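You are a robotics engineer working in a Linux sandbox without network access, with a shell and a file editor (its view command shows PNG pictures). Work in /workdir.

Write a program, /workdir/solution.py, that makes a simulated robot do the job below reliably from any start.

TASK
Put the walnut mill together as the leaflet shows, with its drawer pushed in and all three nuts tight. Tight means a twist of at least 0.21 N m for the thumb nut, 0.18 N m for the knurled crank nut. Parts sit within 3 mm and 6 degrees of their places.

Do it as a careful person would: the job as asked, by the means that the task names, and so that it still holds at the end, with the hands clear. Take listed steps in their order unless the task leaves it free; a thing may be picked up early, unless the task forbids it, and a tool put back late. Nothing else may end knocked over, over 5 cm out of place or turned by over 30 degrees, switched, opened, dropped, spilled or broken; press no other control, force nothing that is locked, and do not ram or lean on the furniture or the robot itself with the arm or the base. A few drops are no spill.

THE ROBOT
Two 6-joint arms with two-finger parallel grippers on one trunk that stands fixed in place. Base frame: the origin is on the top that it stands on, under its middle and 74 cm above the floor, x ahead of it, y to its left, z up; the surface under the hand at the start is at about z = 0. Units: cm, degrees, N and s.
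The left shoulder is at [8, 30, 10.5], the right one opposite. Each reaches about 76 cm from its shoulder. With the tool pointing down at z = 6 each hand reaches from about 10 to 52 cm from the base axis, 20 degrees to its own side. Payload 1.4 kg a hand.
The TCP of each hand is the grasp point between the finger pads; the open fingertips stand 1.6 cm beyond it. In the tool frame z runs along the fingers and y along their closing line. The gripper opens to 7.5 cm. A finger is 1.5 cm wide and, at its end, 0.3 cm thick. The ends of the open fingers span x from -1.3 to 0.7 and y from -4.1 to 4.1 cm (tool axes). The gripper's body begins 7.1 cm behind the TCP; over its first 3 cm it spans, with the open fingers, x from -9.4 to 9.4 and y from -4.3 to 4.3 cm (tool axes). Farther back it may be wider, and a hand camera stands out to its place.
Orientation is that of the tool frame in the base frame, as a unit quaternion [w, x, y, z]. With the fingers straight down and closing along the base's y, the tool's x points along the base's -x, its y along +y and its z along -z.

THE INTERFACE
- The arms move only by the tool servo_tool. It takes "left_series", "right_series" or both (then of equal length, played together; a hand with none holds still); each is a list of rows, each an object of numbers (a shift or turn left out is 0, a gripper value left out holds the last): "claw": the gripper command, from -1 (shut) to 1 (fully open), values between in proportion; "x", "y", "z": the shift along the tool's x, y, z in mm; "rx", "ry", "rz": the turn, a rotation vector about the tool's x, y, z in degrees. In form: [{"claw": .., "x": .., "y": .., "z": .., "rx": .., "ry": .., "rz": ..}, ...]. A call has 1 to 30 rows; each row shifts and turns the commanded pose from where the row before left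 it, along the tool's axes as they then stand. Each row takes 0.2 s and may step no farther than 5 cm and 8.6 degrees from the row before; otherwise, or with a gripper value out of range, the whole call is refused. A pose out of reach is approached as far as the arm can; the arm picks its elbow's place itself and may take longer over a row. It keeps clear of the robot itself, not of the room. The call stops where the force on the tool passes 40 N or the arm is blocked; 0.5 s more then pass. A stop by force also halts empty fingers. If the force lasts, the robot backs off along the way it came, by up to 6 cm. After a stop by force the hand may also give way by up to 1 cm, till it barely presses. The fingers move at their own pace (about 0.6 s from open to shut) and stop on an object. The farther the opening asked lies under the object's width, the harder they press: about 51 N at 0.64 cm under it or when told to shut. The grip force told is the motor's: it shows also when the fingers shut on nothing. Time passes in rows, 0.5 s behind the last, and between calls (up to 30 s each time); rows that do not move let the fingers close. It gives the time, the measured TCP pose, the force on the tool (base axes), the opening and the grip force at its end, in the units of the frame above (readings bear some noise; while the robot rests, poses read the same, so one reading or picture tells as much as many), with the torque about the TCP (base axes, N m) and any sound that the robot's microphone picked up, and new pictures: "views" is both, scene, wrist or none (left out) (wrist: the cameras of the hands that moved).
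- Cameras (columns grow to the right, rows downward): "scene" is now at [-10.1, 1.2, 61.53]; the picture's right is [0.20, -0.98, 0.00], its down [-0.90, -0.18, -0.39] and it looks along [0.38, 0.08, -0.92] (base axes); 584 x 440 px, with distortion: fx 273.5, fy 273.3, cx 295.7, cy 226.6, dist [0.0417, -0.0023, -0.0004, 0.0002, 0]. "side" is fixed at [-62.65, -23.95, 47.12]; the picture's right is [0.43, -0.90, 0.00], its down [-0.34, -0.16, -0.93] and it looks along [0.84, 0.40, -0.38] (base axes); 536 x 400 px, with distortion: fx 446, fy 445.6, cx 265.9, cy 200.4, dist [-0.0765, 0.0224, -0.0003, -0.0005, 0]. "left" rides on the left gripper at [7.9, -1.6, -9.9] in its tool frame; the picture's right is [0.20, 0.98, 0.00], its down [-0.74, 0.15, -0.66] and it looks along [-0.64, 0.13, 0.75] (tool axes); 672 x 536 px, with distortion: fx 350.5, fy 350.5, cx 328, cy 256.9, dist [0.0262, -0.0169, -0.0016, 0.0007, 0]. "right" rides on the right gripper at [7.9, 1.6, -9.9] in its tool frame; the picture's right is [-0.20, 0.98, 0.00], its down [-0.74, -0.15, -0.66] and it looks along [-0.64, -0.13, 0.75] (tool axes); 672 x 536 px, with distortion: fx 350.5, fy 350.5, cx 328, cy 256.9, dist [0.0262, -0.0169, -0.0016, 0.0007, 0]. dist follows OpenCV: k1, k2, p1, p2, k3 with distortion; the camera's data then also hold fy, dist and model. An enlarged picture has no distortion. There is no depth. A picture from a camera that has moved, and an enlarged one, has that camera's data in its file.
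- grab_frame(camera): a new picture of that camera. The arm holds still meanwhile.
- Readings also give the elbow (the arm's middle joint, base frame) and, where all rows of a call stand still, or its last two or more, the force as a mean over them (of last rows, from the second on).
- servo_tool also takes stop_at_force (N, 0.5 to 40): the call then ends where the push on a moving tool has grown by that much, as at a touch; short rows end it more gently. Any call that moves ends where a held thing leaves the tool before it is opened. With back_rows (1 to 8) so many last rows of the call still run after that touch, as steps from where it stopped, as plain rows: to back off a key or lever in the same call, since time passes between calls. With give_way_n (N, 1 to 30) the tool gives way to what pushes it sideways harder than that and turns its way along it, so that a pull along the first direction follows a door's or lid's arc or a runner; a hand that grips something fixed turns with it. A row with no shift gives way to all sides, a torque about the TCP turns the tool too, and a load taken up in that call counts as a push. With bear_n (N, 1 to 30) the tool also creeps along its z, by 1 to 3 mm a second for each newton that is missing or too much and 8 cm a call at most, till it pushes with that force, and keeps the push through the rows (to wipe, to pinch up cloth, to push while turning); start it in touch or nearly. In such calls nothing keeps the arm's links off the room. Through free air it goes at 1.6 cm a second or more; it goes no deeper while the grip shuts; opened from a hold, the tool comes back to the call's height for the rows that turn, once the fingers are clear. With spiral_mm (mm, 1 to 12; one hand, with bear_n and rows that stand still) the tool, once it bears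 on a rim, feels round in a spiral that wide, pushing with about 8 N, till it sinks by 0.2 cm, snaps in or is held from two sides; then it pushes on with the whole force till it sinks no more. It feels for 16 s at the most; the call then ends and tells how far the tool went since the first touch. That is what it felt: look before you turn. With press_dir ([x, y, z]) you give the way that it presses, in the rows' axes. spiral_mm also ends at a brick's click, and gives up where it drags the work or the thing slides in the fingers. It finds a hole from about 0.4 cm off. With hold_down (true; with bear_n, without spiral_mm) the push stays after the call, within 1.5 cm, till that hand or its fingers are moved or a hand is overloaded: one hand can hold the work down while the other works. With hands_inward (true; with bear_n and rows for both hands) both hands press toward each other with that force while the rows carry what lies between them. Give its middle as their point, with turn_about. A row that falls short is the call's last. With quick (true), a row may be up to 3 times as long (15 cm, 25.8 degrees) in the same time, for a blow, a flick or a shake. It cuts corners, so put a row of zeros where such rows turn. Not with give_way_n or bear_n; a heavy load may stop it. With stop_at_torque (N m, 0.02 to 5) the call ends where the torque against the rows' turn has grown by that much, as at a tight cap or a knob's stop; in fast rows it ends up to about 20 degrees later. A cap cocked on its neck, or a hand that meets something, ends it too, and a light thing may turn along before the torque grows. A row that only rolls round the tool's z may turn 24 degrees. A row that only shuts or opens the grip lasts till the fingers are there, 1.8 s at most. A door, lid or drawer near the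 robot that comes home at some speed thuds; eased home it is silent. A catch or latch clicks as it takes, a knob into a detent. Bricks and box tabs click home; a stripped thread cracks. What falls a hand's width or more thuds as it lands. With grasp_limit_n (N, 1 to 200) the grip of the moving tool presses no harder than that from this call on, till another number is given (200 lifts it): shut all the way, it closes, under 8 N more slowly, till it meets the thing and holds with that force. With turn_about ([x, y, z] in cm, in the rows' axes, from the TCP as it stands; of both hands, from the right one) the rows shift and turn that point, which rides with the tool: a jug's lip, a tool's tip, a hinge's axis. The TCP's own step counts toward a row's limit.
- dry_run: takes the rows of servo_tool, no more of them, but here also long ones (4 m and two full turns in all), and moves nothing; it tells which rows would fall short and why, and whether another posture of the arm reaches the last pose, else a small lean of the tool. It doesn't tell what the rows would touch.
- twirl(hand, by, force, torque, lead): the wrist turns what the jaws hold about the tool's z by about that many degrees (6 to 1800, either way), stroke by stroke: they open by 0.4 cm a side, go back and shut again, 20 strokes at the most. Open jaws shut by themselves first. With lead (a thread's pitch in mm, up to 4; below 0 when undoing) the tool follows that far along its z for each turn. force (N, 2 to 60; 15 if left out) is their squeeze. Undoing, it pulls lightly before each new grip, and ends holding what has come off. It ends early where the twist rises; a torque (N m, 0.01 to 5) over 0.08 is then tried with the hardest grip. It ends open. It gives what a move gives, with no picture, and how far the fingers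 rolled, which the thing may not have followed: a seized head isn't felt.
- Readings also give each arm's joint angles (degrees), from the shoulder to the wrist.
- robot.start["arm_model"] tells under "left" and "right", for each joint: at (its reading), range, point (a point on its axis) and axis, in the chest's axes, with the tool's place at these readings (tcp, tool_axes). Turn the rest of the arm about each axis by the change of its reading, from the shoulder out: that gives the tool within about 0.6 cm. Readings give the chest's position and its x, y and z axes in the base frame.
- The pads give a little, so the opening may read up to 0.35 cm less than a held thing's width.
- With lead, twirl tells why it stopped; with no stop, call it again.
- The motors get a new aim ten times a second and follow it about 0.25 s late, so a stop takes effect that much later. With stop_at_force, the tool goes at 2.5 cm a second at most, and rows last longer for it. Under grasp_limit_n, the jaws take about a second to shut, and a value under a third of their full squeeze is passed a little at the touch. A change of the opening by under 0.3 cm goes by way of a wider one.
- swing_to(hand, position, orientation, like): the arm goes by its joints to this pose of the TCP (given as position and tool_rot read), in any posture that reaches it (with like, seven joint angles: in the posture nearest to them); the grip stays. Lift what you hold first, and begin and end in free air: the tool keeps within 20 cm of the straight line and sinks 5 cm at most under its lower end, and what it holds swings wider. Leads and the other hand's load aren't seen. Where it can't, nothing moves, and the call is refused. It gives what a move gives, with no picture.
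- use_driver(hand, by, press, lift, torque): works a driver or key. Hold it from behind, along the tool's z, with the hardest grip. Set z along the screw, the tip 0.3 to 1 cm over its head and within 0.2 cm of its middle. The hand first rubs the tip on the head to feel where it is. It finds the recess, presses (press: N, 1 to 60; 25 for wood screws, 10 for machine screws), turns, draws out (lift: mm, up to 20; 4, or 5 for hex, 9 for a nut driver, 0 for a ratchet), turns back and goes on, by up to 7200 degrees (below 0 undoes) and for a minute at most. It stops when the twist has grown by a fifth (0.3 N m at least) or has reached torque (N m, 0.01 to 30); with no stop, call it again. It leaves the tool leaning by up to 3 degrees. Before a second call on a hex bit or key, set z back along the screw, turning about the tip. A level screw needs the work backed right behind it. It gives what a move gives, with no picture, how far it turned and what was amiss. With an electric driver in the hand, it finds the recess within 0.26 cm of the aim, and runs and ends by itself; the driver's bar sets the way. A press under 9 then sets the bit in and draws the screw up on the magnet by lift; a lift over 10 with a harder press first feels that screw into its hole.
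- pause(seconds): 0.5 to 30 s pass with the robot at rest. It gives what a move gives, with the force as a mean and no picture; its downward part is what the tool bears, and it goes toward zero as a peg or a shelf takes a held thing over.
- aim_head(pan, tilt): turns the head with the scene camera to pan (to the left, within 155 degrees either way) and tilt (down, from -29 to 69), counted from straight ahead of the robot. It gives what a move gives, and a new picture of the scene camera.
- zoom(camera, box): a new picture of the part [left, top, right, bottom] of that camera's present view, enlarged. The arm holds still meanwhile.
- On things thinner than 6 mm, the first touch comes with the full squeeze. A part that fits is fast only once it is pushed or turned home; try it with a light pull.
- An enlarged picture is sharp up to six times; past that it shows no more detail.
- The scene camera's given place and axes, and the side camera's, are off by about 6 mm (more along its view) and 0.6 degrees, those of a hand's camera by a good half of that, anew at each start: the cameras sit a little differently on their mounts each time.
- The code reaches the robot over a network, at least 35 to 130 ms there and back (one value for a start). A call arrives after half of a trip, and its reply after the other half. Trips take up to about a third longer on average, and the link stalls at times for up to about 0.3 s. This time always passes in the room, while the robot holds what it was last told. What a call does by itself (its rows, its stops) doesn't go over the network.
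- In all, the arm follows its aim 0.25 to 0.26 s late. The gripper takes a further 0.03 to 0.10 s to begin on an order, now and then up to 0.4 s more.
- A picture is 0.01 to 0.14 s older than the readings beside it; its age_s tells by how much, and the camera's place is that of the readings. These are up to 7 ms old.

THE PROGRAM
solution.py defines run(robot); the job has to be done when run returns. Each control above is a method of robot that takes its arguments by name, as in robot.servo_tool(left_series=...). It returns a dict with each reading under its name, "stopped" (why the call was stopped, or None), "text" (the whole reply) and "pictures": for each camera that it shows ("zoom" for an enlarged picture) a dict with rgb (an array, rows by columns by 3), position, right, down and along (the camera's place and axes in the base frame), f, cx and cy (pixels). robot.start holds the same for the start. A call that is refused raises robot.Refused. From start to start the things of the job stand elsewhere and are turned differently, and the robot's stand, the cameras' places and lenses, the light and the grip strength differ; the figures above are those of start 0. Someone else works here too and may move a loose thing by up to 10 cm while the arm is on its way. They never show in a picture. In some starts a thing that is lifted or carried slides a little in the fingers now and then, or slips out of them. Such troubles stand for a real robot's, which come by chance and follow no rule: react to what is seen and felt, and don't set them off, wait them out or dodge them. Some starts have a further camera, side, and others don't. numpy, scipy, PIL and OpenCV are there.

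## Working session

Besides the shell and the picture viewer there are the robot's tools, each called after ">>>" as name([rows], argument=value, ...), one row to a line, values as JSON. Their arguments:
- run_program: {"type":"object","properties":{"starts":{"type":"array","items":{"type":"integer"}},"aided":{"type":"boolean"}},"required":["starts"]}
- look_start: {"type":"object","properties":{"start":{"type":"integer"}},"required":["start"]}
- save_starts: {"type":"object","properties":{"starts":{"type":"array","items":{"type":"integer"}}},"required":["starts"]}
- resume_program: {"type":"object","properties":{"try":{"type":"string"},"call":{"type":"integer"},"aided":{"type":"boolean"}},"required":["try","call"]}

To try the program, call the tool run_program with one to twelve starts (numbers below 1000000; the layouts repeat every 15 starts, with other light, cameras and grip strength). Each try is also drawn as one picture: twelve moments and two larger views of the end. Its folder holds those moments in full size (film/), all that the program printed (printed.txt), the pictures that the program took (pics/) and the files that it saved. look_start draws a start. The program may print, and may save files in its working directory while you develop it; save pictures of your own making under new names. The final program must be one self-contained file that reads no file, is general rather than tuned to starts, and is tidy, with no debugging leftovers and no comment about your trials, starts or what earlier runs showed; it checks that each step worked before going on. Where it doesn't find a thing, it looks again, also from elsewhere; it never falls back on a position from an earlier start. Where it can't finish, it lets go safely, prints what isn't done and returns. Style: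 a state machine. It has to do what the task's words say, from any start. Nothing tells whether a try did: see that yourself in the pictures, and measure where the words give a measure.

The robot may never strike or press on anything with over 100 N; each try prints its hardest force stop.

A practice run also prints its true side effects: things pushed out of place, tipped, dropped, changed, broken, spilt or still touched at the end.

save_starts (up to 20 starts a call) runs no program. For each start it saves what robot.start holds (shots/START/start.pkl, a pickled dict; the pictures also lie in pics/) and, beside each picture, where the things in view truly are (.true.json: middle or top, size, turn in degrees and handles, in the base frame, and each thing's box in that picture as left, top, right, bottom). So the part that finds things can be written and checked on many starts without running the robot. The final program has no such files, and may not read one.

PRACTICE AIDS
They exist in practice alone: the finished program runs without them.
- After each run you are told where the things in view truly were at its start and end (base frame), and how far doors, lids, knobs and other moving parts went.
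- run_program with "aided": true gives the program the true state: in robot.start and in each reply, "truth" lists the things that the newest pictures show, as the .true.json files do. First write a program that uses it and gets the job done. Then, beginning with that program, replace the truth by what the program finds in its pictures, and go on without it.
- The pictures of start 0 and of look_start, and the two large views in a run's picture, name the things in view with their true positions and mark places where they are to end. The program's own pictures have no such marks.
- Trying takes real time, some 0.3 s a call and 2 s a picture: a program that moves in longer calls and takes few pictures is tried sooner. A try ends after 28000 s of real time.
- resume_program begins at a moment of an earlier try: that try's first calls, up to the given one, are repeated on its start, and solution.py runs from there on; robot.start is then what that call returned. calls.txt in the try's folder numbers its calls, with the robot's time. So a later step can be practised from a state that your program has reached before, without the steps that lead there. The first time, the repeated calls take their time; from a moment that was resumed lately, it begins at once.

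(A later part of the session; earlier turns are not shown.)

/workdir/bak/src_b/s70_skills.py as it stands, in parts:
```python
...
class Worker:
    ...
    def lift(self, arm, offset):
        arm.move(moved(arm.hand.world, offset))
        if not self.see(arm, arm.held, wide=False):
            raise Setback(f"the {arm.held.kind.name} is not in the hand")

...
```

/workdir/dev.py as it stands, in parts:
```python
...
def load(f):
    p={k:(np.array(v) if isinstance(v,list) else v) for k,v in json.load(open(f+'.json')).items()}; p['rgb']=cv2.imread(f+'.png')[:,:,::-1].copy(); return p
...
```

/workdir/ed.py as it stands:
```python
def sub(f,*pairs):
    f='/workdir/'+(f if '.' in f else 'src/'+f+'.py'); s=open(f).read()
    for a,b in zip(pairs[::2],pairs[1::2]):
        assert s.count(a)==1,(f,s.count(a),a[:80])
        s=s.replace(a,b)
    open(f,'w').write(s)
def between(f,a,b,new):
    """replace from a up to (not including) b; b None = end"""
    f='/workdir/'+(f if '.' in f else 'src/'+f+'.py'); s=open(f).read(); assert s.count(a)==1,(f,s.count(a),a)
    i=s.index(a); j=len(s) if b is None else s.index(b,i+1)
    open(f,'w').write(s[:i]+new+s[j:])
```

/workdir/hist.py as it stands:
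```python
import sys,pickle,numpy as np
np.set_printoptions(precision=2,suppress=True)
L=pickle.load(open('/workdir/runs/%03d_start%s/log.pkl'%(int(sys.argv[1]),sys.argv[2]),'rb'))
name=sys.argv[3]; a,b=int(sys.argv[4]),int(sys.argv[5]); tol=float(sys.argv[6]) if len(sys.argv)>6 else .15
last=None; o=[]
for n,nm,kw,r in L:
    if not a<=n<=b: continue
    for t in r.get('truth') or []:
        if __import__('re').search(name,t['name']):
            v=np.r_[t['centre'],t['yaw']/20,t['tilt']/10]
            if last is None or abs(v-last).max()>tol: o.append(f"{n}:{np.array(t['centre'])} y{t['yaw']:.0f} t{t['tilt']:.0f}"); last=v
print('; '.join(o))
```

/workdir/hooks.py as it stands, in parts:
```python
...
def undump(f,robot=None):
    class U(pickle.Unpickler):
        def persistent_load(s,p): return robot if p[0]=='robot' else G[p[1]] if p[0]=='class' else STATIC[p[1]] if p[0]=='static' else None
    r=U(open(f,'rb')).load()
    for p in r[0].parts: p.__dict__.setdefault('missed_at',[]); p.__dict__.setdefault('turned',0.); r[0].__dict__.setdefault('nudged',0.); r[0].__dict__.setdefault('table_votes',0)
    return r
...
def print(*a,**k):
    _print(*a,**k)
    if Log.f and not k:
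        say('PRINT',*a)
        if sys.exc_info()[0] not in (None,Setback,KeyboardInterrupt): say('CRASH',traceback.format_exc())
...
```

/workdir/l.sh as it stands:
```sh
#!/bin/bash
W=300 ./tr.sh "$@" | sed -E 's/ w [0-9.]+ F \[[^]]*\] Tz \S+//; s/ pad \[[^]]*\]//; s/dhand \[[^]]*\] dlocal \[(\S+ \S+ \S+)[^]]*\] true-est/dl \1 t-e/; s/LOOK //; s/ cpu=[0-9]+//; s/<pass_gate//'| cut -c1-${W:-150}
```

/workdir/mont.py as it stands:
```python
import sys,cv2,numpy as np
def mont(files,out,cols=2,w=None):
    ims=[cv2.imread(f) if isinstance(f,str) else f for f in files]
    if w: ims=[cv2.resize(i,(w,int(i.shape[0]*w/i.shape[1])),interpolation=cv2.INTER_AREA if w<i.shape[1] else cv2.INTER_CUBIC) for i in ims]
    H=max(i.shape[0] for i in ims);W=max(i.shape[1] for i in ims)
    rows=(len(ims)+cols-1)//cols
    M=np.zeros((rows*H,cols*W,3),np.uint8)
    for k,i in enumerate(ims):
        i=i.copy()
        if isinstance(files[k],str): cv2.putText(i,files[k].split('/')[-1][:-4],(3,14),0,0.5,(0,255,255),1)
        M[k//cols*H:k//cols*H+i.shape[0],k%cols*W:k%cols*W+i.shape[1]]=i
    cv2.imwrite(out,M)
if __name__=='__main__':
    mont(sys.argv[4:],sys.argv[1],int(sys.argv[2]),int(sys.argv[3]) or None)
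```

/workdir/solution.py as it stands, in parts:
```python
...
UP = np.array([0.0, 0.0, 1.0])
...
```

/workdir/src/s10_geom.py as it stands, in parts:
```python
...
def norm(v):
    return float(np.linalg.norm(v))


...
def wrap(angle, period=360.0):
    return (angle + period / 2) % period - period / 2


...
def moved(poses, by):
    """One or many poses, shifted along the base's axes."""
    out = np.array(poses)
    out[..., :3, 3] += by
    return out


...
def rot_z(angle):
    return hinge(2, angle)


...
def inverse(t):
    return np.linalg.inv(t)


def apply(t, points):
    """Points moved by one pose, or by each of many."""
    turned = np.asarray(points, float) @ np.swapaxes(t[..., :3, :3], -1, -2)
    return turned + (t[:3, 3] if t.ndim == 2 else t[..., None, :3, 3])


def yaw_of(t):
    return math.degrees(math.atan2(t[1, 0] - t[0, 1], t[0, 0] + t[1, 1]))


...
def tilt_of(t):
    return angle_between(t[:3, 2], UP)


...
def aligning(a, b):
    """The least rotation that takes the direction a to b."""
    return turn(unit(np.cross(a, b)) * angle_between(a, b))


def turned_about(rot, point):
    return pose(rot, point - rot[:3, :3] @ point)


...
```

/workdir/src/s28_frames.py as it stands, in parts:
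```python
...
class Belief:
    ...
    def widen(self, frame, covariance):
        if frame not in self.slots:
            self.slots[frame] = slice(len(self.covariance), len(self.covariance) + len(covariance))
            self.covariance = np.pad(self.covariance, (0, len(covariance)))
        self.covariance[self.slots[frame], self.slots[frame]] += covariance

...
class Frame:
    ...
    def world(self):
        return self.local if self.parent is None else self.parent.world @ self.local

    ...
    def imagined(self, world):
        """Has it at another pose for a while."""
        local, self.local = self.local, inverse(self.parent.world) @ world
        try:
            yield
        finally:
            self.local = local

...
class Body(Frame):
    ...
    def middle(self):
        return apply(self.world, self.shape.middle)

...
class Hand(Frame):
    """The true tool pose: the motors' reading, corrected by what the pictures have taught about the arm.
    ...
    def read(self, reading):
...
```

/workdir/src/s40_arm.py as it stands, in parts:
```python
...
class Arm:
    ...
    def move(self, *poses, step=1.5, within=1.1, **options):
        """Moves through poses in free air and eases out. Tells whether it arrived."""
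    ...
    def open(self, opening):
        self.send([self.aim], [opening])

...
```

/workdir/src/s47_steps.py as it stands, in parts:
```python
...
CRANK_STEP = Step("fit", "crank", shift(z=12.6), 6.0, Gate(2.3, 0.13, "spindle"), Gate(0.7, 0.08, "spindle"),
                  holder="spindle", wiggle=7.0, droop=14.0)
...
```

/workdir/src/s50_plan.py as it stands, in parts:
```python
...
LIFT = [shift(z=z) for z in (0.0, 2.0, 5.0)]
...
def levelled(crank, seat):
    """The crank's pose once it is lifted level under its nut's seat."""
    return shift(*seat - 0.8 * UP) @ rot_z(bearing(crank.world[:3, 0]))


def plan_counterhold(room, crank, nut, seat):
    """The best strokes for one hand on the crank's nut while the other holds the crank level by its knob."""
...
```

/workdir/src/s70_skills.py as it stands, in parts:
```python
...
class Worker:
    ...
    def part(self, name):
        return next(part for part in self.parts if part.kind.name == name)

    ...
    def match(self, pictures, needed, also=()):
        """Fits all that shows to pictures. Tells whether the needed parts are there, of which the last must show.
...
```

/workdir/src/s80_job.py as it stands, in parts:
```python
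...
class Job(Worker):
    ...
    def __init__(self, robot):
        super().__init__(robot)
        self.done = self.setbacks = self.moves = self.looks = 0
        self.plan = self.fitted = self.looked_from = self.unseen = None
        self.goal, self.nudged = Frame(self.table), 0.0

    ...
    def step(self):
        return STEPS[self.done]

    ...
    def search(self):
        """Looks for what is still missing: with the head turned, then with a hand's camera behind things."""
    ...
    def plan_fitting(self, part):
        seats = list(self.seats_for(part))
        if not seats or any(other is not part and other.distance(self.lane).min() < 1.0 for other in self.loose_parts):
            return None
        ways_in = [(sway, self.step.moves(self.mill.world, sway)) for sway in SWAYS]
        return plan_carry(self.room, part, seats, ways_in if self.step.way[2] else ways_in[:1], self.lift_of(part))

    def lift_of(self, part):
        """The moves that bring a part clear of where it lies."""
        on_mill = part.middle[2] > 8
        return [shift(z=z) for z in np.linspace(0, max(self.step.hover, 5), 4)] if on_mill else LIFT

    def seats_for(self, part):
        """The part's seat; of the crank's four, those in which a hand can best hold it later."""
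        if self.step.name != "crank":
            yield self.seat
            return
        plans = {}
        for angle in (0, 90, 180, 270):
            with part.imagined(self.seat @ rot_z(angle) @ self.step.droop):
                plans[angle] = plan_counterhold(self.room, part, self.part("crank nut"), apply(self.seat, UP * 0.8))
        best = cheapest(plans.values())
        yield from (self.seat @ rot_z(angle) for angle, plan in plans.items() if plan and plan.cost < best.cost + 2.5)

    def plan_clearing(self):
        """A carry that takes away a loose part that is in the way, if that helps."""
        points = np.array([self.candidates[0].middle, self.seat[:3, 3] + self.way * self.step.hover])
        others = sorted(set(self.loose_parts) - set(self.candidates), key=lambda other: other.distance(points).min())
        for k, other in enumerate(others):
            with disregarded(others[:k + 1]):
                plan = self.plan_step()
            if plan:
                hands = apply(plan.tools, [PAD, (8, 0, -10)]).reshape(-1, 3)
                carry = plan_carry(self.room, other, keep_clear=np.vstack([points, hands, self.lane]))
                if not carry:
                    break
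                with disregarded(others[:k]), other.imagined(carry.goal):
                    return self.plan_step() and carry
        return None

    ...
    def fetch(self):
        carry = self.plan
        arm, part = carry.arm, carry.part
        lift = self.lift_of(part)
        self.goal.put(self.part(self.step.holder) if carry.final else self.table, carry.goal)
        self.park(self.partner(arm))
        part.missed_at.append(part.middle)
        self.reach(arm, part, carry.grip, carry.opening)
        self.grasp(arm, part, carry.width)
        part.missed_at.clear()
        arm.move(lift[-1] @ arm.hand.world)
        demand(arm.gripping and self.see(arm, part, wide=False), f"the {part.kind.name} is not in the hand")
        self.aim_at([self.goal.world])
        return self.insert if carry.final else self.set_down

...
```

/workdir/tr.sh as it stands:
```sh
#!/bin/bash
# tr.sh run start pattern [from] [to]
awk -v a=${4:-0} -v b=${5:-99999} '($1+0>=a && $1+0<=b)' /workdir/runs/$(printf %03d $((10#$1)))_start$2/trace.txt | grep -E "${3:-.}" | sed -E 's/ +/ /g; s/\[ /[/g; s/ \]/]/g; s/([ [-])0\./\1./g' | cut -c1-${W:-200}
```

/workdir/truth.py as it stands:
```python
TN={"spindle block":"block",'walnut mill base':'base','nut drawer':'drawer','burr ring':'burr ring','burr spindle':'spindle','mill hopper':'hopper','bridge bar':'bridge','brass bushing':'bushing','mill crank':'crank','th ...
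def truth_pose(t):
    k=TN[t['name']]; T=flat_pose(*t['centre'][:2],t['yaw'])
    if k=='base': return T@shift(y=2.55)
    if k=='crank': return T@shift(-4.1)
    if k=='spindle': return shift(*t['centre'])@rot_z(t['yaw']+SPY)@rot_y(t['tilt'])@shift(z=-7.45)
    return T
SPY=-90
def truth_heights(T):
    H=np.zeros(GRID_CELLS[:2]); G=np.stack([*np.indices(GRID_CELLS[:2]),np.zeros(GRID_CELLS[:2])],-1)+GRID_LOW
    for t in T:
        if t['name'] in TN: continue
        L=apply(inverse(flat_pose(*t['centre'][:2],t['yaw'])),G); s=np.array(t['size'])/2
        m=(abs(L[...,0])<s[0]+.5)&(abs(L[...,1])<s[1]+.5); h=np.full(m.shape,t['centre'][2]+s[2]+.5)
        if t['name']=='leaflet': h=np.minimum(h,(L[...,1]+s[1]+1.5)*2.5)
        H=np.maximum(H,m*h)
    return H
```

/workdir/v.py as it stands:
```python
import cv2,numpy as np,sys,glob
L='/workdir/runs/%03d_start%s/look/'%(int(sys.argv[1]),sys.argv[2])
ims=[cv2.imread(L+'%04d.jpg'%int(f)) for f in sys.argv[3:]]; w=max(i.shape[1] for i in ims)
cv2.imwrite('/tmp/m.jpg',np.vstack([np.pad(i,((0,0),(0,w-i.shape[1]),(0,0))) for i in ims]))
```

```bash
cd /workdir; cat > /tmp/a.py <<'E'
exec(open('dev.py').read())
for d in sorted(glob.glob('runs/02[5-9]*')+glob.glob('runs/03[012]*')):
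    try: T=open(d+'/trace.txt').read().split('\n'); L=pickle.load(open(d+'/log.pkl','rb'))
    except Exception: continue
    st=[(int(l.split()[0]),l) for l in T if ' STATE ' in l]
    o=[]
    for (n,l),(m,_) in zip(st,st[1:]):
        if 'insert crank t' in l:
          try:
            f=lambda name:[t for k,_,_,r in L if k<=m for t in r.get('truth') or [] if t['name']==name][-1]
            t,b=f('mill crank'),f('walnut mill base')
            o.append(f"z{t['centre'][2]} t{t['tilt']} az {wrap(t['yaw']-b['yaw'],180):.0f}")
          except IndexError: pass
    if o: print(d[5:],' | '.join(o))
E
python3 /tmp/a.py; W=170 ./l.sh 32 45 'PRINT'; cat keep/feas.py
```

```text
030_start34 z20.4 t15 az 89
030_start35 z20.9 t19 az -14 | z20.5 t18 az -31
030_start40 z20.5 t16 az 69
030_start43 z20.5 t15 az -56
031_start38 z20.5 t16 az 89
031_start42 z20.4 t16 az -27
031_start86 z20.5 t15 az 71
032_start45 z20.9 t19 az 11 | z20.8 t19 az 19 | z22.2 t18 az -73
032_start46 z20.5 t15 az -72
032_start48 z34.1 t17 az 20
032_start51 z20.5 t15 az -50
032_start54 z20.4 t15 az 70
032_start59 z20.4 t16 az -73
276 PRINT fetch: the hopper is not where it was
349 PRINT fetch: the bridge sits badly in the hand
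655 PRINT fetch: the thumb nut is not where it was
683 PRINT fetch: the thumb nut is not where it was
967 PRINT insert: the crank does not sit right
1030 PRINT insert: the crank does not sit right
1221 PRINT insert: the crank nut does not go on
1231 PRINT set_down: the left arm was stopped on its way
1237 PRINT set_down: the left arm was stopped on its way
1533 PRINT until 12 4203
exec(open('/workdir/dev.py').read())
def feas(s):
    out=[]; room=s.room
    for s.done,step in enumerate(STEPS):
        s.fitted=None
        if not s.candidates: continue
        p=s.candidates[0]; o=step.name[:7]+':'; seat=None
        for it in range(7):
            c=room.with_least_slack(s.plan_making_room)
            if not s.done and not s.fitted: o+='<%.1f>'%room.distance(s.lane,[s.mill,*s.loose_parts]).min()
            if c:
                pt=apply(c.tools[0],PAD); st=(c.tools[1]-c.tools[0])[:3,3]; lv=(pt-s.mill.middle)*(1,1,0); an=math.degrees(np.cross(lv,st)[2]/(81+lv@lv))
                o+=f'[nudge {c.arm.side} {c.cost:.1f} {pt} {st} {an:.0f} q{solve(c.arm.side,c.tools[0]).round()}]'; s.nudged+=norm(st); s.mill.put(s.table,moved(turned_about(rot_z(an),pt),st)@s.mill.world); continue
            c=room.with_least_slack(lambda: s.plan_step() or s.plan_clearing())
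            if c is None: o+='NONE'; break
            if isinstance(c,Carry):
                if c.part.kind is not p.kind: o+='(%s)'%c.part.kind.name[:7]
                tool=c.goal@c.grip; o+=f"{c.arm.side[0].upper()}{c.cost:.0f}"+(f"@{angle_between(tool[:3,2],-UP):.0f}" if c.final else '>')+'~'*bool(c.final and norm(c.sway))
                if c.final:
                    p=c.part; seat=c.goal if step.name=='crank' else s.seat@rot_z(40*(step.name=='spindle'))
                    if not step.short: break
                    s.fitted=p.put(s.mill,moved(seat,s.way*step.short)); seat=None
                else: c.part.put(s.table,c.goal)
            elif isinstance(c,Push):
                o+=f'/{c.arm.side[0]}{c.cost:.0f}'
                break
                o+='[%s %.0fcm %.0f]'%(c.part.kind.name,norm(apply(c.moves[-1],c.part.place)-c.part.place),yaw_of(c.moves[-1])); c.part.put(s.table,c.moves[-1]@c.part.world)
            else: o+=f'/{c.arm.side[0]}{c.cost:.0f}@{c.lean}x{c.first-c.last:.0f}'; break
        p.put(s.mill,s.seat if seat is None else seat)
        out.append(o)
    return ' '.join(out)
if __name__=='__main__':
  for n in map(int,sys.argv[1:]):
    t0=time.time(); o=feas(world_of(n)); print(n,f'{time.time()-t0:.0f}s',o,flush=True)
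```

```bash
cd /workdir; cat > /tmp/e.py <<'E'
from ed import *
between('s80_job','    def lift_of','    def plan_clearing','''    def lift_of(self, part):
        """The moves that bring a part clear of where it lies. One that sits askew on the mill would jam unless levelled."""
        if part.middle[2] < 8:
            return LIFT
        level = turned_about(aligning(part.world[:3, 2], UP), part.place) if tilt_of(part.world) < 30 else LIFT[0]
        return [LIFT[0]] + [moved(level, z * UP) for z in np.linspace(0.1, max(self.step.hover, 5), 4)]

    def seats_for(self, part):
        """The part's seat; of the crank's four, those in which it droops clear of the posts and a hand can hold it later."""
        if self.step is not CRANK_STEP:
            return [self.seat]
        seats, costs = self.seat @ rot_z(np.arange(0.0, 360, 90)), []
        for seat in seats:
            with part.imagined(seat @ self.step.droop):
                plan = plan_counterhold(self.room, part, self.part("crank nut"), apply(seat, UP * 0.8))
            off_posts = abs(wrap(yaw_of(inverse(self.mill.world) @ seat), 180))
            costs.append(plan.cost + 0.3 * max(40 - off_posts, 0) if plan else np.inf)
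        return list(seats[np.array(costs) < min(costs) + 2.5 + 20 * self.room.slack])

''')
sub('s80_job','seats = list(self.seats_for(part))','seats = self.seats_for(part)',
'''        lift = self.lift_of(part)
        self.goal''','''        self.goal''',
'arm.move(lift[-1] @ arm.hand.world)','arm.move(*self.lift_of(part)[1:] @ arm.hand.world)')
E
PYTHONPATH=. python3 /tmp/e.py; grep PRINT runs/032_start5[19]/trace.txt; W=130 ./l.sh 32 53 'LOOK|STATE|PRINT|pass_gate|lower|!!' 380 458 | grep -v '^[0-9]* move'
```

```text
runs/032_start51/trace.txt:368 PRINT insert: the hopper does not go on
runs/032_start51/trace.txt:1172 PRINT The mill is put together.
runs/032_start59/trace.txt:649 PRINT screw: the fingers met something at the thumb nut
runs/032_start59/trace.txt:1026 PRINT The mill is put together.
382 True 7 spindle=0.00 .0/0.0 dl -.06 -.02 . t-e [-.09 -.79 -.97] tilt 4/1.5
385 True 7 spindle=0.00 .0/0.0 dl -.07 . . t-e [-.05 -.84 -.97] tilt 4/1.4
388 True 7 spindle=0.00 .0/0.0 dl -.09 . -.03 t-e [.02 -.85 -.9] tilt 5/1.8
394 press r 8 lag [.05 -. 1.04] off [-.05 .27 1.96] rot [.93 -.45 -1.62]
396 press r 8 lag [-.05 -.03 1.25] off [-.07 .35 1.92] rot [1.44 -.96 -1.73]
403 press r 6 lag [-.01 -.09 .65] off [-.09 .14 1.99] rot [.27 -.16 .32]
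405 press r 7 lag [-.08 -.09 .95] off [-.09 .21 2.03] rot [.54 -.61 .34]
408 True 7 spindle=0.00 .0/0.0 dl -.16 .01 -.01 t-e [.06 -.76 -.88] tilt 2/0.6
414 press r 6 lag [.02 -.08 .52] off [-.14 .19 2.01] rot [.03 -.29 -.19]
416 press r 7 lag [-.01 -.04 .73] off [-.07 .28 1.95] rot [.24 -.94 -.26]
423 press r 6 lag [.02 -.07 .61] off [-.08 .22 1.99] rot [.4 -.11 1.4]
424 !! stopped in row 26 (right hand): the arm was blocked; the commanded pose is now the measured one
425 press r 4 lag [.11 -.08 -.09] off [.1 . 1.09] rot [-.9 -.66 1.4]
428 True 4 spindle=0.65 .2/0.8 dl -.05 .01 -. t-e [.06 -.66 -.94] tilt 1/0.6
433 press r 6 lag [. -.08 .32] off [. .01 .93] rot [.52 -.02 .04]
435 press r 7 lag [-.04 -.14 .5] off [-.03 -.03 .9] rot [.64 -.07 -.44]
436 press<lower r 5 lag [-.1 -.17 1.53] off [-.01 .02 .81] rot [1. -.58 -.37]
439 True 4 spindle=0.63 .1/0.8 dl -.05 .03 -.01 t-e [.05 -.73 -.9] tilt 1/1.0
445 press r 5 lag [-.01 .01 .56] off [.12 -.09 .8] rot [.17 .12 -1.68]
447 press r 7 lag [-.06 -. .83] off [.16 -.06 .83] rot [.34 -.48 -1.9]
454 press r 7 lag [-. -.04 .57] off [.23 -.08 .84] rot [-.13 .16 -.02]
456 press r 7 lag [-. -.19 .81] off [.26 -.12 .81] rot [.47 -.06 -.16]
456 PRINT insert: the spindle does not go on
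456 STATE recover spindle t=1076 
456 STATE unload spindle t=1076 
```

```bash
cd /workdir; W=200 ./tr.sh 32 53 'LOOK|STATE|PRINT|!!' 345 381; ls runs/032_start53/look | grep -E '03[6-8].*jpg' | tr '\n' ' '; W=130 ./l.sh 32 51 'LOOK|STATE|PRINT|pass_gate|lower|!!' 270 369 | grep -v '^[0-9]* move';  W=190 ./tr.sh 32 59 . 640 651
```

```text
364 LOOK True 7 spindle=0.00 .0/0.0 dhand [-.2 .06 -.05] dlocal [.03 . -.01 . -.27 .23] true-est [.15 -.68 -.94] tilt 3/0.9
379 LOOK True 7 spindle=0.00 .0/0.0 dhand [-.17 .11 -.12] dlocal [-.05 -.14 .03 -.66 .18 -.12] true-est [-.16 -.73 -1.02] tilt 4/1.3
0036_f.jpg 0037_f.jpg 0038_f.jpg 0364.jpg 0379.jpg 0382.jpg 0385.jpg 0388.jpg 271 True 1 hopper=0.87 .9/0.9 dl .05 .06 .11 t-e [-.29 .07 -.11] tilt 2/1.4
271 STATE insert hopper t=590 
275 True 1 base=0.74 .8/0.7 dl -.02 .04 -. t-e [-.25 -.19 -.01] tilt 0/0.1
279 True 1 hopper=0.77 base=0.85 .8/0.7/0.8/0.8 dl -.06 -.01 -.02 t-e [-.3 -.02 -.12] tilt 1/1.1
282 press l 6 lag [.02 .06 .13] off [.01 .03 10.49] rot [.01 .19 .27]
287 True 4 hopper=0.00 .0/0.0/0.0/0.0 dl -.01 .01 -.01 t-e [-.24 -.12 -.11] tilt 0/0.4
294 press l 6 lag [.2 -.03 .64] off [.36 -.06 1.26] rot [-.25 -.51 .22]
296 press l 3 lag [.47 . .93] off [.72 -.03 1.22] rot [-.21 -1.39 .31]
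300 True 1 hopper=0.80 base=0.69 .8/0.8/0.8 dl -.03 .06 .06 t-e [-.26 -.08 -.02] tilt 1/0.8
303 press l 6 lag [.12 -.07 .7] off [.27 -.06 1.3] rot [-.21 -.92 .03]
305 press l 4 lag [.26 -.04 1.03] off [.52 -.06 1.31] rot [-.5 -1.99 -.05]
308 press l 6 lag [.12 -.05 .64] off [.31 .05 1.33] rot [.2 -.71 1.47]
310 press l 4 lag [.36 .1 1.01] off [.65 .17 1.37] rot [.14 -1.67 1.65]
314 True 1 hopper=0.73 base=0.68 .7/0.7/0.8 dl -.01 -.01 -. t-e [-.24 -.04 -.04] tilt 0/0.6
315 press l 6 lag [.19 -.13 .49] off [.12 .05 1.3] rot [-.13 -.29 -.92]
317 press l 4 lag [.28 -.12 .95] off [.37 .02 1.39] rot [-.35 -1.77 -.68]
324 press l 6 lag [-.05 .01 .48] off [.1 -.09 1.3] rot [-.01 -.17 1.13]
326 press l 4 lag [.25 .18 .82] off [.47 .05 1.36] rot [-.23 -.85 1.06]
330 True 7 hopper=0.00 .0/0.0/0.0 dl -.02 -.01 -.02 t-e [-.23 .03 -.11] tilt 0/0.1
334 press l 7 lag [-.02 -.04 .52] off [-.07 -.11 1.29] rot [.06 -.32 -.21]
336 press l 4 lag [.2 -.11 .87] off [.27 -.22 1.31] rot [-.23 -1.45 .]
344 press l 6 lag [.13 -.17 .71] off [.13 -.09 1.42] rot [-.46 -.76 1.16]
346 press l 4 lag [-.06 -.24 .89] off [-.02 -.19 1.34] rot [-.87 -1.19 .91]
350 True 10 hopper=0.00 .0/0.0/0.0 dl .01 -.02 -.01 t-e [-.18 .01 -.1] tilt 0/0.2
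355 press l 6 lag [.06 -.05 .58] off [-.1 -.09 1.36] rot [-.48 -.42 -2.58]
357 press l 4 lag [.13 -.13 .87] off [.06 -.12 1.3] rot [-.16 -1.38 -2.79]
366 press l 6 lag [.27 -.16 .73] off [.13 . 1.41] rot [-.31 -1.06 -1.28]
368 press l 4 lag [.57 .06 1.04] off [.56 .2 1.38] rot [-.23 -2.11 -.9]
368 PRINT insert: the hopper does not go on
368 STATE recover hopper t=872 
368 STATE unload hopper t=872 
640 regrip<run_down r 10 pad [15.57 19.67 18.64] lag [.04 -.04 .16] w 4.59 F [-.2 -.6 .2] Tz -.03 
641 shut<regrip r 2 pad [15.61 19.68 18.64] lag [.08 -.03 .16] w 2.88 F [-1.1 -.8 .1] Tz -.07 
642 run_down<screw r 7 pad [15.45 19.67 18.64] lag [-.07 -.04 .34] w 2.88 F [1. -12.2 -.3] Tz .16 
643 regrip<run_down r 10 pad [15.73 19.7 18.58] lag [.2 -.01 .13] w 4.58 F [-2.7 -4.4 -2.1] Tz -.01 
644 shut<regrip r 2 pad [15.64 19.62 18.57] lag [.1 -.09 .13] w 2.82 F [.1 -1.6 .] Tz -.01 
645 run_down<screw r 7 pad [15.4 19.6 18.54] lag [-.12 -.11 .27] w 2.82 F [1.2 .5 2.] Tz .12 
646 regrip<run_down r 10 pad [15.61 19.65 18.71] lag [.08 -.06 .29] w 4.52 F [-1.7 -3.2 -2.4] Tz -.02 
647 shut<regrip r 2 pad [15.62 19.69 18.68] lag [.01 .04 -.03] w 2.88 F [-.6 -.3 .1] Tz -.01 
648 run_down<screw r 7 pad [15.5 19.62 18.71] lag [-.03 -.08 .47] w 2.87 F [-1.1 -4. -.6] Tz .07 
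649 regrip<run_down r 10 pad [15.42 17.65 18.21] lag [-.11 -2.09 -.21] w 4.55 F [-1.5 -7.9 .] Tz -.06 
649 PRINT screw: the fingers met something at the thumb nut
649 STATE recover thumb nut t=1716 cpu=148 
650 relax<let_go r 4 pad [15.24 17.25 18.32] lag [-.18 -.41 .11] w 6.06 F [-1.9 -1.6 -.3] Tz .02 
651 move<let_go r 7 pad [16.92 15.77 23.57] lag [.28 .52 -.23] w 6.07 F [-3. -4.2 -4.8] Tz -.05 
```

```bash
cd /workdir; python3 hist.py 32 51 'hopper' 280 370 0.05 | sed 's/ \+/ /g' | cut -c1-1500; python3 hist.py 32 51 'burr ring' 280 470 0.05|cut -c1-400;  python3 hist.py 32 51 'hopper' 425 470 0.05 | sed 's/ \+/ /g' | cut -c1-600; W=120 ./l.sh 32 51 . 287 310;  python3 v.py 32 51 287 300 314; cp /tmp/m.jpg /tmp/m1.jpg; W=200 ./tr.sh 32 53 'LOOK|STATE|PRINT|!!' 280 364
```

```text
280:[33.7 19.8 25.1] y-169 t0; 281:[33.8 19.8 24.2] y-168 t0; 282:[33.9 19.8 23.6] y-168 t0; 283:[33.8 19.8 15.2] y-168 t0; 288:[33.9 19.8 14.8] y-168 t0; 289:[33.8 19.7 14.8] y-168 t0; 290:[33.7 19.6 14.8] y-169 t0; 291:[33.9 19.6 14.9] y-168 t0; 292:[34. 19.7 14.6] y-168 t0; 293:[33.8 19.7 14.7] y-168 t0; 294:[34.1 19.6 14.5] y-168 t0; 295:[34.4 20.1 14.5] y-168 t1; 296:[34.4 19.7 14.6] y-168 t1; 297:[33.9 19.6 15. ] y-168 t1; 301:[33.9 19.7 14.9] y-169 t0; 302:[33.8 19.8 14.8] y-169 t0; 303:[34. 19.6 14.5] y-168 t1; 304:[34.2 20. 14.6] y-169 t1; 305:[34.2 19.6 14.6] y-168 t2; 306:[33.8 19.7 14.7] y-167 t0; 307:[33.8 19.8 14.9] y-167 t0; 308:[34. 19.7 14.6] y-167 t1; 309:[34.4 20.3 14.6] y-167 t2; 310:[34.4 19.9 14.6] y-167 t2; 311:[33.7 19.8 14.9] y-170 t0; 315:[33.9 19.7 14.5] y-170 t1; 316:[34.2 20.3 14.6] y-170 t2; 317:[34.1 19.8 14.6] y-170 t2; 318:[33.9 19.7 14.9] y-168 t0; 320:[34. 19.6 15.1] y-168 t0; 321:[34. 19.6 15.1] y-168 t1; 322:[33.9 19.6 14.8] y-168 t0; 324:[33.9 19.6 14.5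] y-168 t1; 325:[34.2 20.2 14.6] y-169 t1; 326:[34.2 19.8 14.6] y-168 t1; 327:[33.8 19.7 14.9] y-168 t0; 331:[33.8 19.7 15. ] y-168 t0; 332:[33.7 19.7 15. ] y-168 t0; 334:[33.7 19.5 14.5] y-168 t1; 335:[33.9 19.8 14.5] y-168 t1; 336:[34. 19.6 14.6] y-168 t1; 337:[33.5 19.5 14.5] y-167 t1; 338:[33.6 19.7 15.1] y-166 t0; 340:[33.7 19.8 14.8] y-167 t0; 341:[33.8 19.8 14.9] y-167 t0; 342:[33.6 19.8 14.8] y-167 t0; 343:[33.7 19.7 14.9] y-167 t0; 344:[33.9 19.6 14.6] y-167 t1; 345:[33.3 19.8 14.5
280:[33.8 19.7 10.8] y-97 t0; 346:[33.8 19.7 10.8] y-98 t0; 356:[33.8 19.8 10.8] y-98 t0; 357:[33.8 19.7 10.8] y-97 t0
425:[33.3 19.2 27. ] y-155 t1; 429:[33.8 19.7 25. ] y-156 t1; 430:[33.8 19.7 24.5] y-156 t1; 431:[33.8 19.7 23.6] y-156 t0; 432:[33.7 19.7 15.4] y-156 t0; 437:[33.8 19.7 14.8] y-157 t0; 441:[33.8 19.7 13.8] y-157 t0; 442:[33.9 19.7 13.4] y-157 t1; 443:[33.9 19.7 13.3] y-158 t0
287 True 4 hopper=0.00 .0/0.0/0.0/0.0 dl -.01 .01 -.01 t-e [-.24 -.12 -.11] tilt 0/0.4
288 move l 3 lag [.06 .26 .02] off [.17 .25 1.57] rot [.22 -.06 .32]
289 move<settle l 1 lag [-.08 -.04 -.05] off [.03 .02 1.5] rot [.21 .1 .25]
290 move<settle l 1 lag [-.08 -.01 .01] off [. -.04 1.58] rot [-.29 .07 .07]
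291 move<settle l 1 lag [.05 -.1 .11] off [.16 -.13 1.65] rot [-.33 -.25 .07]
292 move<settle l 1 lag [.05 -.01 -.14] off [.2 -.03 1.39] rot [.09 -.34 .35]
293 move<settle l 1 lag [-.07 .07 -.06] off [.04 .05 1.48] rot [.05 .07 .24]
294 press l 6 lag [.2 -.03 .64] off [.36 -.06 1.26] rot [-.25 -.51 .22]
295 press<rub l 26 lag [.88 -.26 1.06] off [.56 .48 1.23] rot [1.17 -.18 .]
296 press l 3 lag [.47 . .93] off [.72 -.03 1.22] rot [-.21 -1.39 .31]
297 move l 4 lag [.09 -.15 .1] off [.15 -.13 1.69] rot [-.13 .14 .12]
300 True 1 hopper=0.80 base=0.69 .8/0.8/0.8 dl -.03 .06 .06 t-e [-.26 -.08 -.02] tilt 1/0.8
301 move<settle l 1 lag [.12 .02 .03] off [.18 .03 1.63] rot [-.08 .1 -.26]
302 move<settle l 1 lag [.02 .06 -.01] off [.09 .08 1.58] rot [-.02 .12 -.08]
303 press l 6 lag [.12 -.07 .7] off [.27 -.06 1.3] rot [-.21 -.92 .03]
304 press<rub l 26 lag [.71 -.38 1.14] off [.43 .41 1.26] rot [1.14 -1.19 -.38]
305 press l 4 lag [.26 -.04 1.03] off [.52 -.06 1.31] rot [-.5 -1.99 -.05]
306 move l 4 lag [-.14 -.03 -.18] off [-.01 .02 1.47] rot [-.08 -.12 1.5]
307 move<settle l 1 lag [-. .01 .01] off [.11 .06 1.61] rot [-.03 -.14 1.64]
308 press l 6 lag [.12 -.05 .64] off [.31 .05 1.33] rot [.2 -.71 1.47]
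309 press<rub l 26 lag [.9 -.11 1.23] off [.63 .75 1.38] rot [1.69 -.79 1.2]
310 press l 4 lag [.36 .1 1.01] off [.65 .17 1.37] rot [.14 -1.67 1.65]
280 LOOK True 7 spindle=0.68 .8/0.7/0.6 dhand [-.09 -.18 -.09] dlocal [.01 -.04 -.03 .05 -.27 -7.38] true-est [-.1 -1.05 .08] tilt 96/96.6
283 LOOK True 1 spindle=0.75 base=0.93 .8/0.7 dhand [.03 .14 .01] dlocal [.01 . -. .04 -.05 -.18] true-est [-.09 -1.05 .08] tilt 96/96.6
290 LOOK True 1 spindle=0.76 .8/0.7 dhand [-. -. -.05] dlocal [-.01 .02 .02 .2 .06 -.08] true-est [-.11 -1.04 -.04] tilt 97/97.4
290 STATE set_down spindle t=617 cpu=100 
293 LOOK True 4 spindle=0.70 .7/0.7 dhand [.07 .01 -.03] dlocal [.04 -. .01 -.14 .17 -23.85] true-est [-.33 -.62 -.04] tilt 96/96.8
296 LOOK True 4 spindle=0.69 .6/0.7 dhand [-.02 .03 .05] dlocal [. -.01 -. -.04 -.02 .25] true-est [-.32 -.62 -.01] tilt 96/96.8
302 LOOK True 1 spindle=0.71 base=0.67 .7/0.7 dhand [-.08 -.08 -.01] dlocal [-.07 -.11 .04 -.2 .6 -.08] true-est [-.29 -.61 .02] tilt 96/97.1
302 STATE choose spindle t=641 cpu=102 
302 STATE fetch spindle t=647 cpu=106 spindle right cost 4.4 final True w 1.2 pad [. . 9.] q [31. 32. 97. 65. -24. 58.] -> [92. 14. 102. 18. 60. 40.]
307 LOOK True 4 spindle=0.67 .7/0.6/0.7 dhand [1.25 .83 -.07] dlocal [.01 .01 -.01 .22 -.14 .29] true-est [-.27 -.6 .01] tilt 96/96.9
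310 LOOK True 4 spindle=0.64 .8/0.5 dhand [.04 .06 -.15] dlocal [-.02 -.03 -.03 -.14 .12 .07] true-est [-.24 -.61 -.] tilt 96/97.1
315 LOOK True 1 spindle=0.72 base=0.72 .6/0.8 dhand [. .03 -.21] dlocal [-.16 .01 -.03 -.34 .53 .35] true-est [-.29 -.64 -.08] tilt 97/97.6
315 STATE insert spindle t=674 cpu=109 
319 LOOK True 1 spindle=0.77 base=0.82 .0/0.8 dhand [.35 -.32 -.12] dlocal [.03 .03 .01 .38 -.31 -.17] true-est [-.04 -.74 -1.04] tilt 2/2.6
325 LOOK True 7 spindle=0.00 .0/0.0 dhand [-.03 .11 -.1] dlocal [-. . -.01 -.04 -.1 .16] true-est [.03 -.76 -1.01] tilt 1/0.3
338 LOOK True 4 spindle=0.00 .0/0.0 dhand [.15 -.13 -.01] dlocal [.01 .04 -.01 .17 -.04 .27] true-est [.09 -.7 -.88] tilt 2/0.5
364 LOOK True 7 spindle=0.00 .0/0.0 dhand [-.2 .06 -.05] dlocal [.03 . -.01 . -.27 .23] true-est [.15 -.68 -.94] tilt 3/0.9
```

View /tmp/m1.jpg

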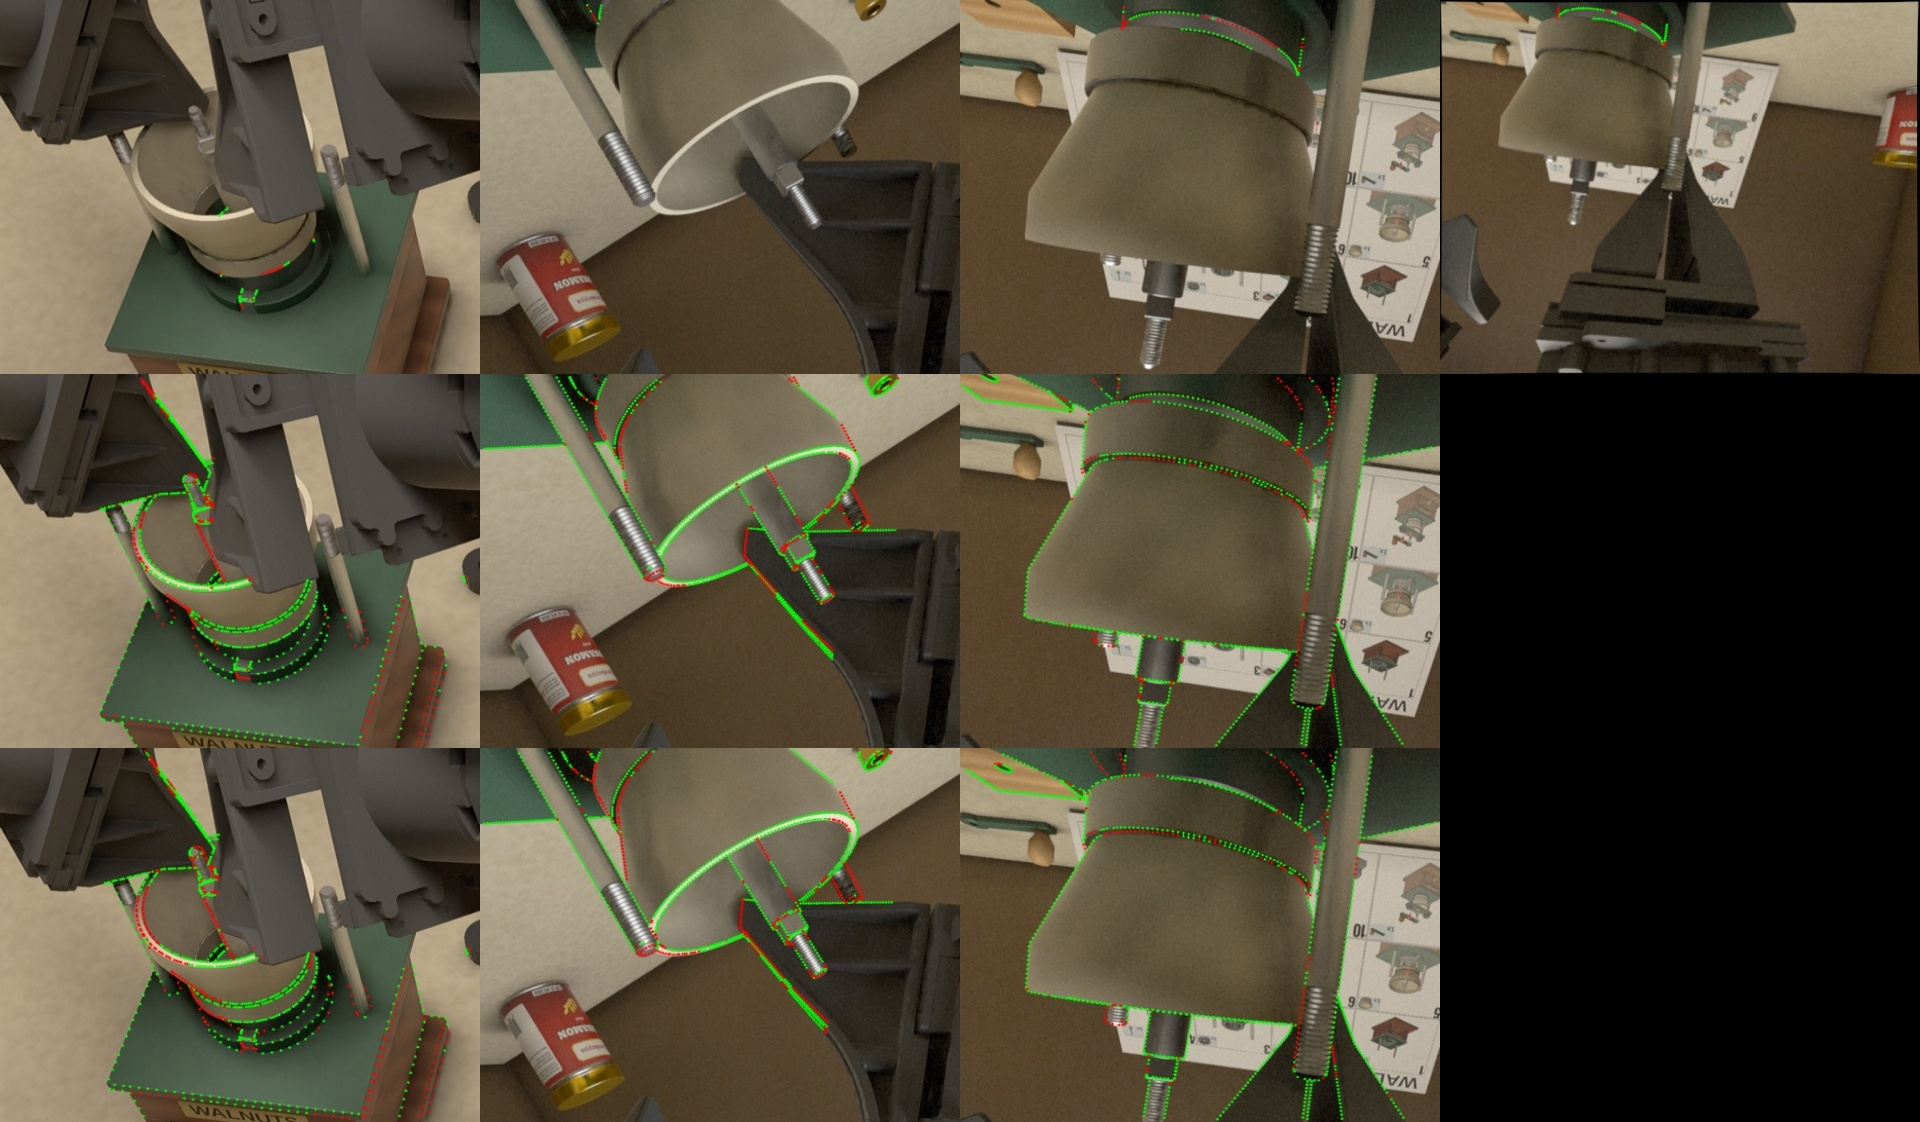

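```bash
cd /workdir; cat > /tmp/a.py <<'E'
import glob,re,numpy as np,collections
np.set_printoptions(precision=2,suppress=True)
S=collections.defaultdict(list); pairs=[]
for d in sorted(glob.glob('runs/03[012]*')):
    T=open(d+'/trace.txt').read().split('\n'); name=None
    for i,l in enumerate(T):
        if ' STATE ' in l:
            if name: S[name].append(rubs)
            m=re.search(r'STATE insert (.*) t=',l); name=m and m.group(1); rubs=0; last=None
        if 'press<rub' in l:
            rubs+=1; off=np.array(re.search(r'off \[([^]]*)',T[i-1] if 'off' in T[i-1] else T[i-2]).group(1).split(),float)
            if last is not None and abs(last[2]-off[2])<.2 and np.hypot(*off[:2])<.7: pairs.append(np.r_[last[:2],off[:2]])
            last=off
for k,v in S.items(): print(k,v)
P=np.array(pairs); a,b=P[:,:2].ravel(),P[:,2:].ravel(); print(len(P),a@b/(a@a),a.std(),(b-.6*a).std())
E
python3 /tmp/a.py; python3 v.py 32 53 319 325 338
```

```text
drawer [0, 0, 0, 0, 0, 1, 0, 0, 0, 0, 0, 0, 0, 0, 0]
burr ring [2, 0, 1, 0, 0, 0, 2, 0, 0, 0, 0, 0, 0, 6, 1]
spindle [1, 1, 0, 2, 10, 2, 0, 1, 1, 5, 1, 0, 11, 5, 1, 2]
hopper [0, 1, 0, 0, 0, 0, 1, 0, 0, 1, 9, 0, 0, 0, 1]
bridge [1, 1, 0, 2, 0, 0, 1, 0, 1, 0, 1, 2, 1, 0]
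bushing [0, 5, 1, 0, 8, 8, 9, 6, 0, 0, 2, 0, 2, 0, 0, 0, 1]
thumb nut [0, 0, 1, 0, 1, 0, 0, 0, 1, 0, 0, 0, 0, 0, 0, 1, 1, 0, 0, 0, 1, 1, 0, 1, 0, 0, 0, 0, 0]
crank [2, 0, 0, 1, 0, 0, 0, 0, 1, 0, 0, 0, 0, 0, 0, 0]
crank nut [0, 0, 0, 0, 8, 5, 3, 1, 2, 0, 0, 9, 4, 0, 0, 0, 0]
68 0.558239216219894 0.1775939733694886 0.12312668244858971
```

View /tmp/m.jpg

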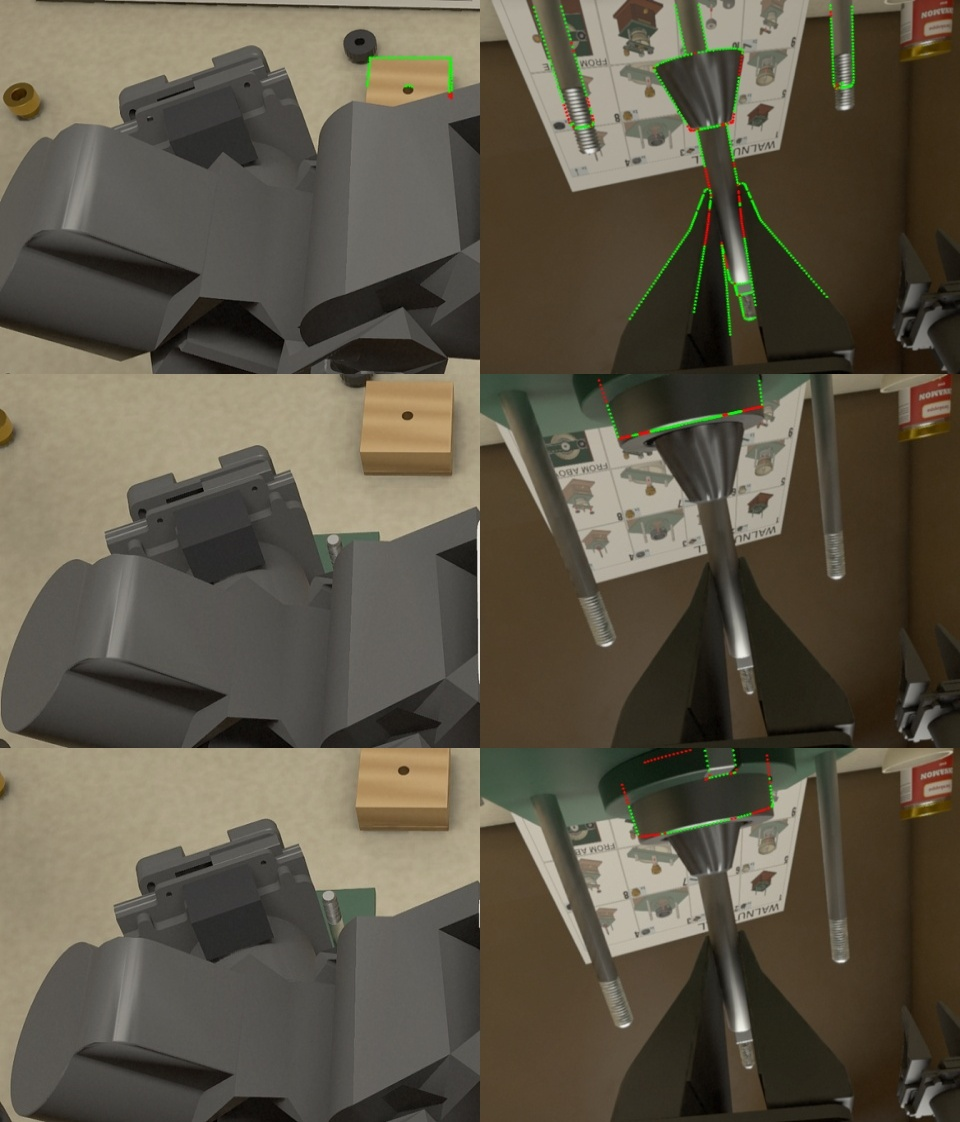

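```bash
cd /workdir; cat > /tmp/a.py <<'E'
exec(open('dev.py').read())
cv2.setNumThreads(1)
def test(d,lo,hi,every=1):
    L=pickle.load(open(d+'/log.pkl','rb'))
    for f in sorted(glob.glob(d+'/look/????.pkl'))[::every]:
        n=int(f[-8:-4])
        if not lo<=n<=hi: continue
        o=[]
        for share in (0,.1,.2):
            s,P,needed,a,k=undump(f)
            if len(needed)<3: break
            b=needed[-1]; hand=b.parent
            tr=lambda nm:[t for m,_,_,r in L if n-4<=m<=n for t in r.get('truth') or [] if TN.get(t['name'])==nm]
            hand.belief.widen(hand,np.diag(share*np.r_[Hand.PASSING,Hand.LASTING]**2)); r=s.match(P,needed,*a,**k)
            if not tr(b.kind.name) or not tr('base'): break
            t=min(tr(b.kind.name),key=lambda t:norm(t['centre']-b.middle)); o.append(f"{r} {t['centre']-b.middle-(tr('base')[-1]['centre']-s.mill.middle)}")
        if o: print(d[-7:],n,b.kind.name,*o,flush=True)
test('runs/032_start53',319,440)
test('runs/031_start38',300,1300,4)
E
python3 /tmp/a.py
```

```text
start53 319 spindle True [ 0.34 -0.11 -0.61] True [ 0.01 -0.16 -0.09] True [ 0.01 -0.16 -0.09]
start53 325 spindle True [ 0.1  -0.04  0.73] True [ 0.14 -0.13 -0.16] True [ 0.14 -0.13 -0.16]
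start53 338 spindle True [ 0.17  0.03 -0.83] True [ 0.14  0.08 -0.15] True [ 0.13  0.08 -0.15]
start53 364 spindle True [ 0.24  0.04 -0.49] True [ 0.24 -0.03 -0.09] True [ 0.23 -0.03 -0.09]
start53 379 spindle True [-0.07 -0.03 -0.95] True [-0.08 -0.03 -0.89] True [-0.08 -0.03 -0.88]
start53 382 spindle True [-0.01  0.02 -0.91] True [-0.02  0.02 -0.93] True [ 0.17  0.1  -0.83]
start53 385 spindle True [ 0.05 -0.12 -0.72] True [ 0.   -0.09 -0.7 ] True [ 0.01 -0.1  -0.7 ]
start53 388 spindle True [ 0.07 -0.13 -0.74] True [ 0.05 -0.11 -0.75] True [ 0.04 -0.11 -0.75]
start53 408 spindle True [ 0.   -0.08 -0.82] True [ 0.02 -0.07 -0.82] True [ 0.03 -0.08 -0.85]
start53 428 spindle True [ 0.04 -0.21  0.02] True [-0.03 -0.08  0.03] True [-0.08 -0.08  0.02]
start53 439 spindle True [ 0.07 -0.09 -0.85] True [ 0.02 -0.16 -0.07] True [ 0.01 -0.17 -0.07]
start38 320 spindle True [ 0.06  0.05 -0.82] True [ 0.06  0.06 -0.83] True [ 0.06  0.05 -0.83]
start38 493 bridge True [-0.04 -0.03 -0.14] True [-0.05 -0.04 -0.14] True [-0.04 -0.04 -0.14]
start38 536 bushing True [ 0.04  0.02 -0.15] True [ 0.04  0.02 -0.15] True [ 0.04  0.02 -0.15]
start38 560 bushing True [ 0.03  0.04 -0.1 ] True [ 0.03  0.04 -0.1 ] True [ 0.03  0.04 -0.1 ]
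start38 619 bushing True [-0.08  0.05 -0.01] True [-0.1   0.    0.02] True [-0.1   0.01  0.02]
start38 689 bushing True [-0.   -0.06 -0.1 ] True [-0.01 -0.07 -0.09] True [-0.01 -0.07 -0.09]
start38 707 bushing True [ 0.01 -0.01 -0.07] True [ 0.03  0.09 -0.09] True [ 0.02  0.04 -0.07]
start38 770 bushing True [ 0.08  0.18 -0.08] True [ 0.08  0.19 -0.08] True [ 0.07  0.17 -0.07]
start38 837 bushing True [ 0.    0.05 -0.12] True [ 0.01  0.06 -0.13] True [ 0.02  0.06 -0.14]
start38 873 bushing True [-0.02  0.01  0.  ] True [-0.02  0.02 -0.  ] True [-0.02  0.02 -0.  ]
start38 995 bushing True [ 0.01  0.01 -0.13] True [ 0.01  0.01 -0.13] True [ 0.01  0.01 -0.13]
start38 1020 bushing True [-0.08  0.02 -0.01] True [-0.08  0.01  0.01] True [-0.08  0.02 -0.01]
start38 1099 thumb nut True [-0.11  0.08 -0.  ] True [-0.1   0.08  0.01] True [-0.11  0.08  0.01]
start38 1210 thumb nut True [ 0.04 -0.07 -0.08] True [ 0.04 -0.08 -0.09] True [ 0.05 -0.07 -0.09]
```

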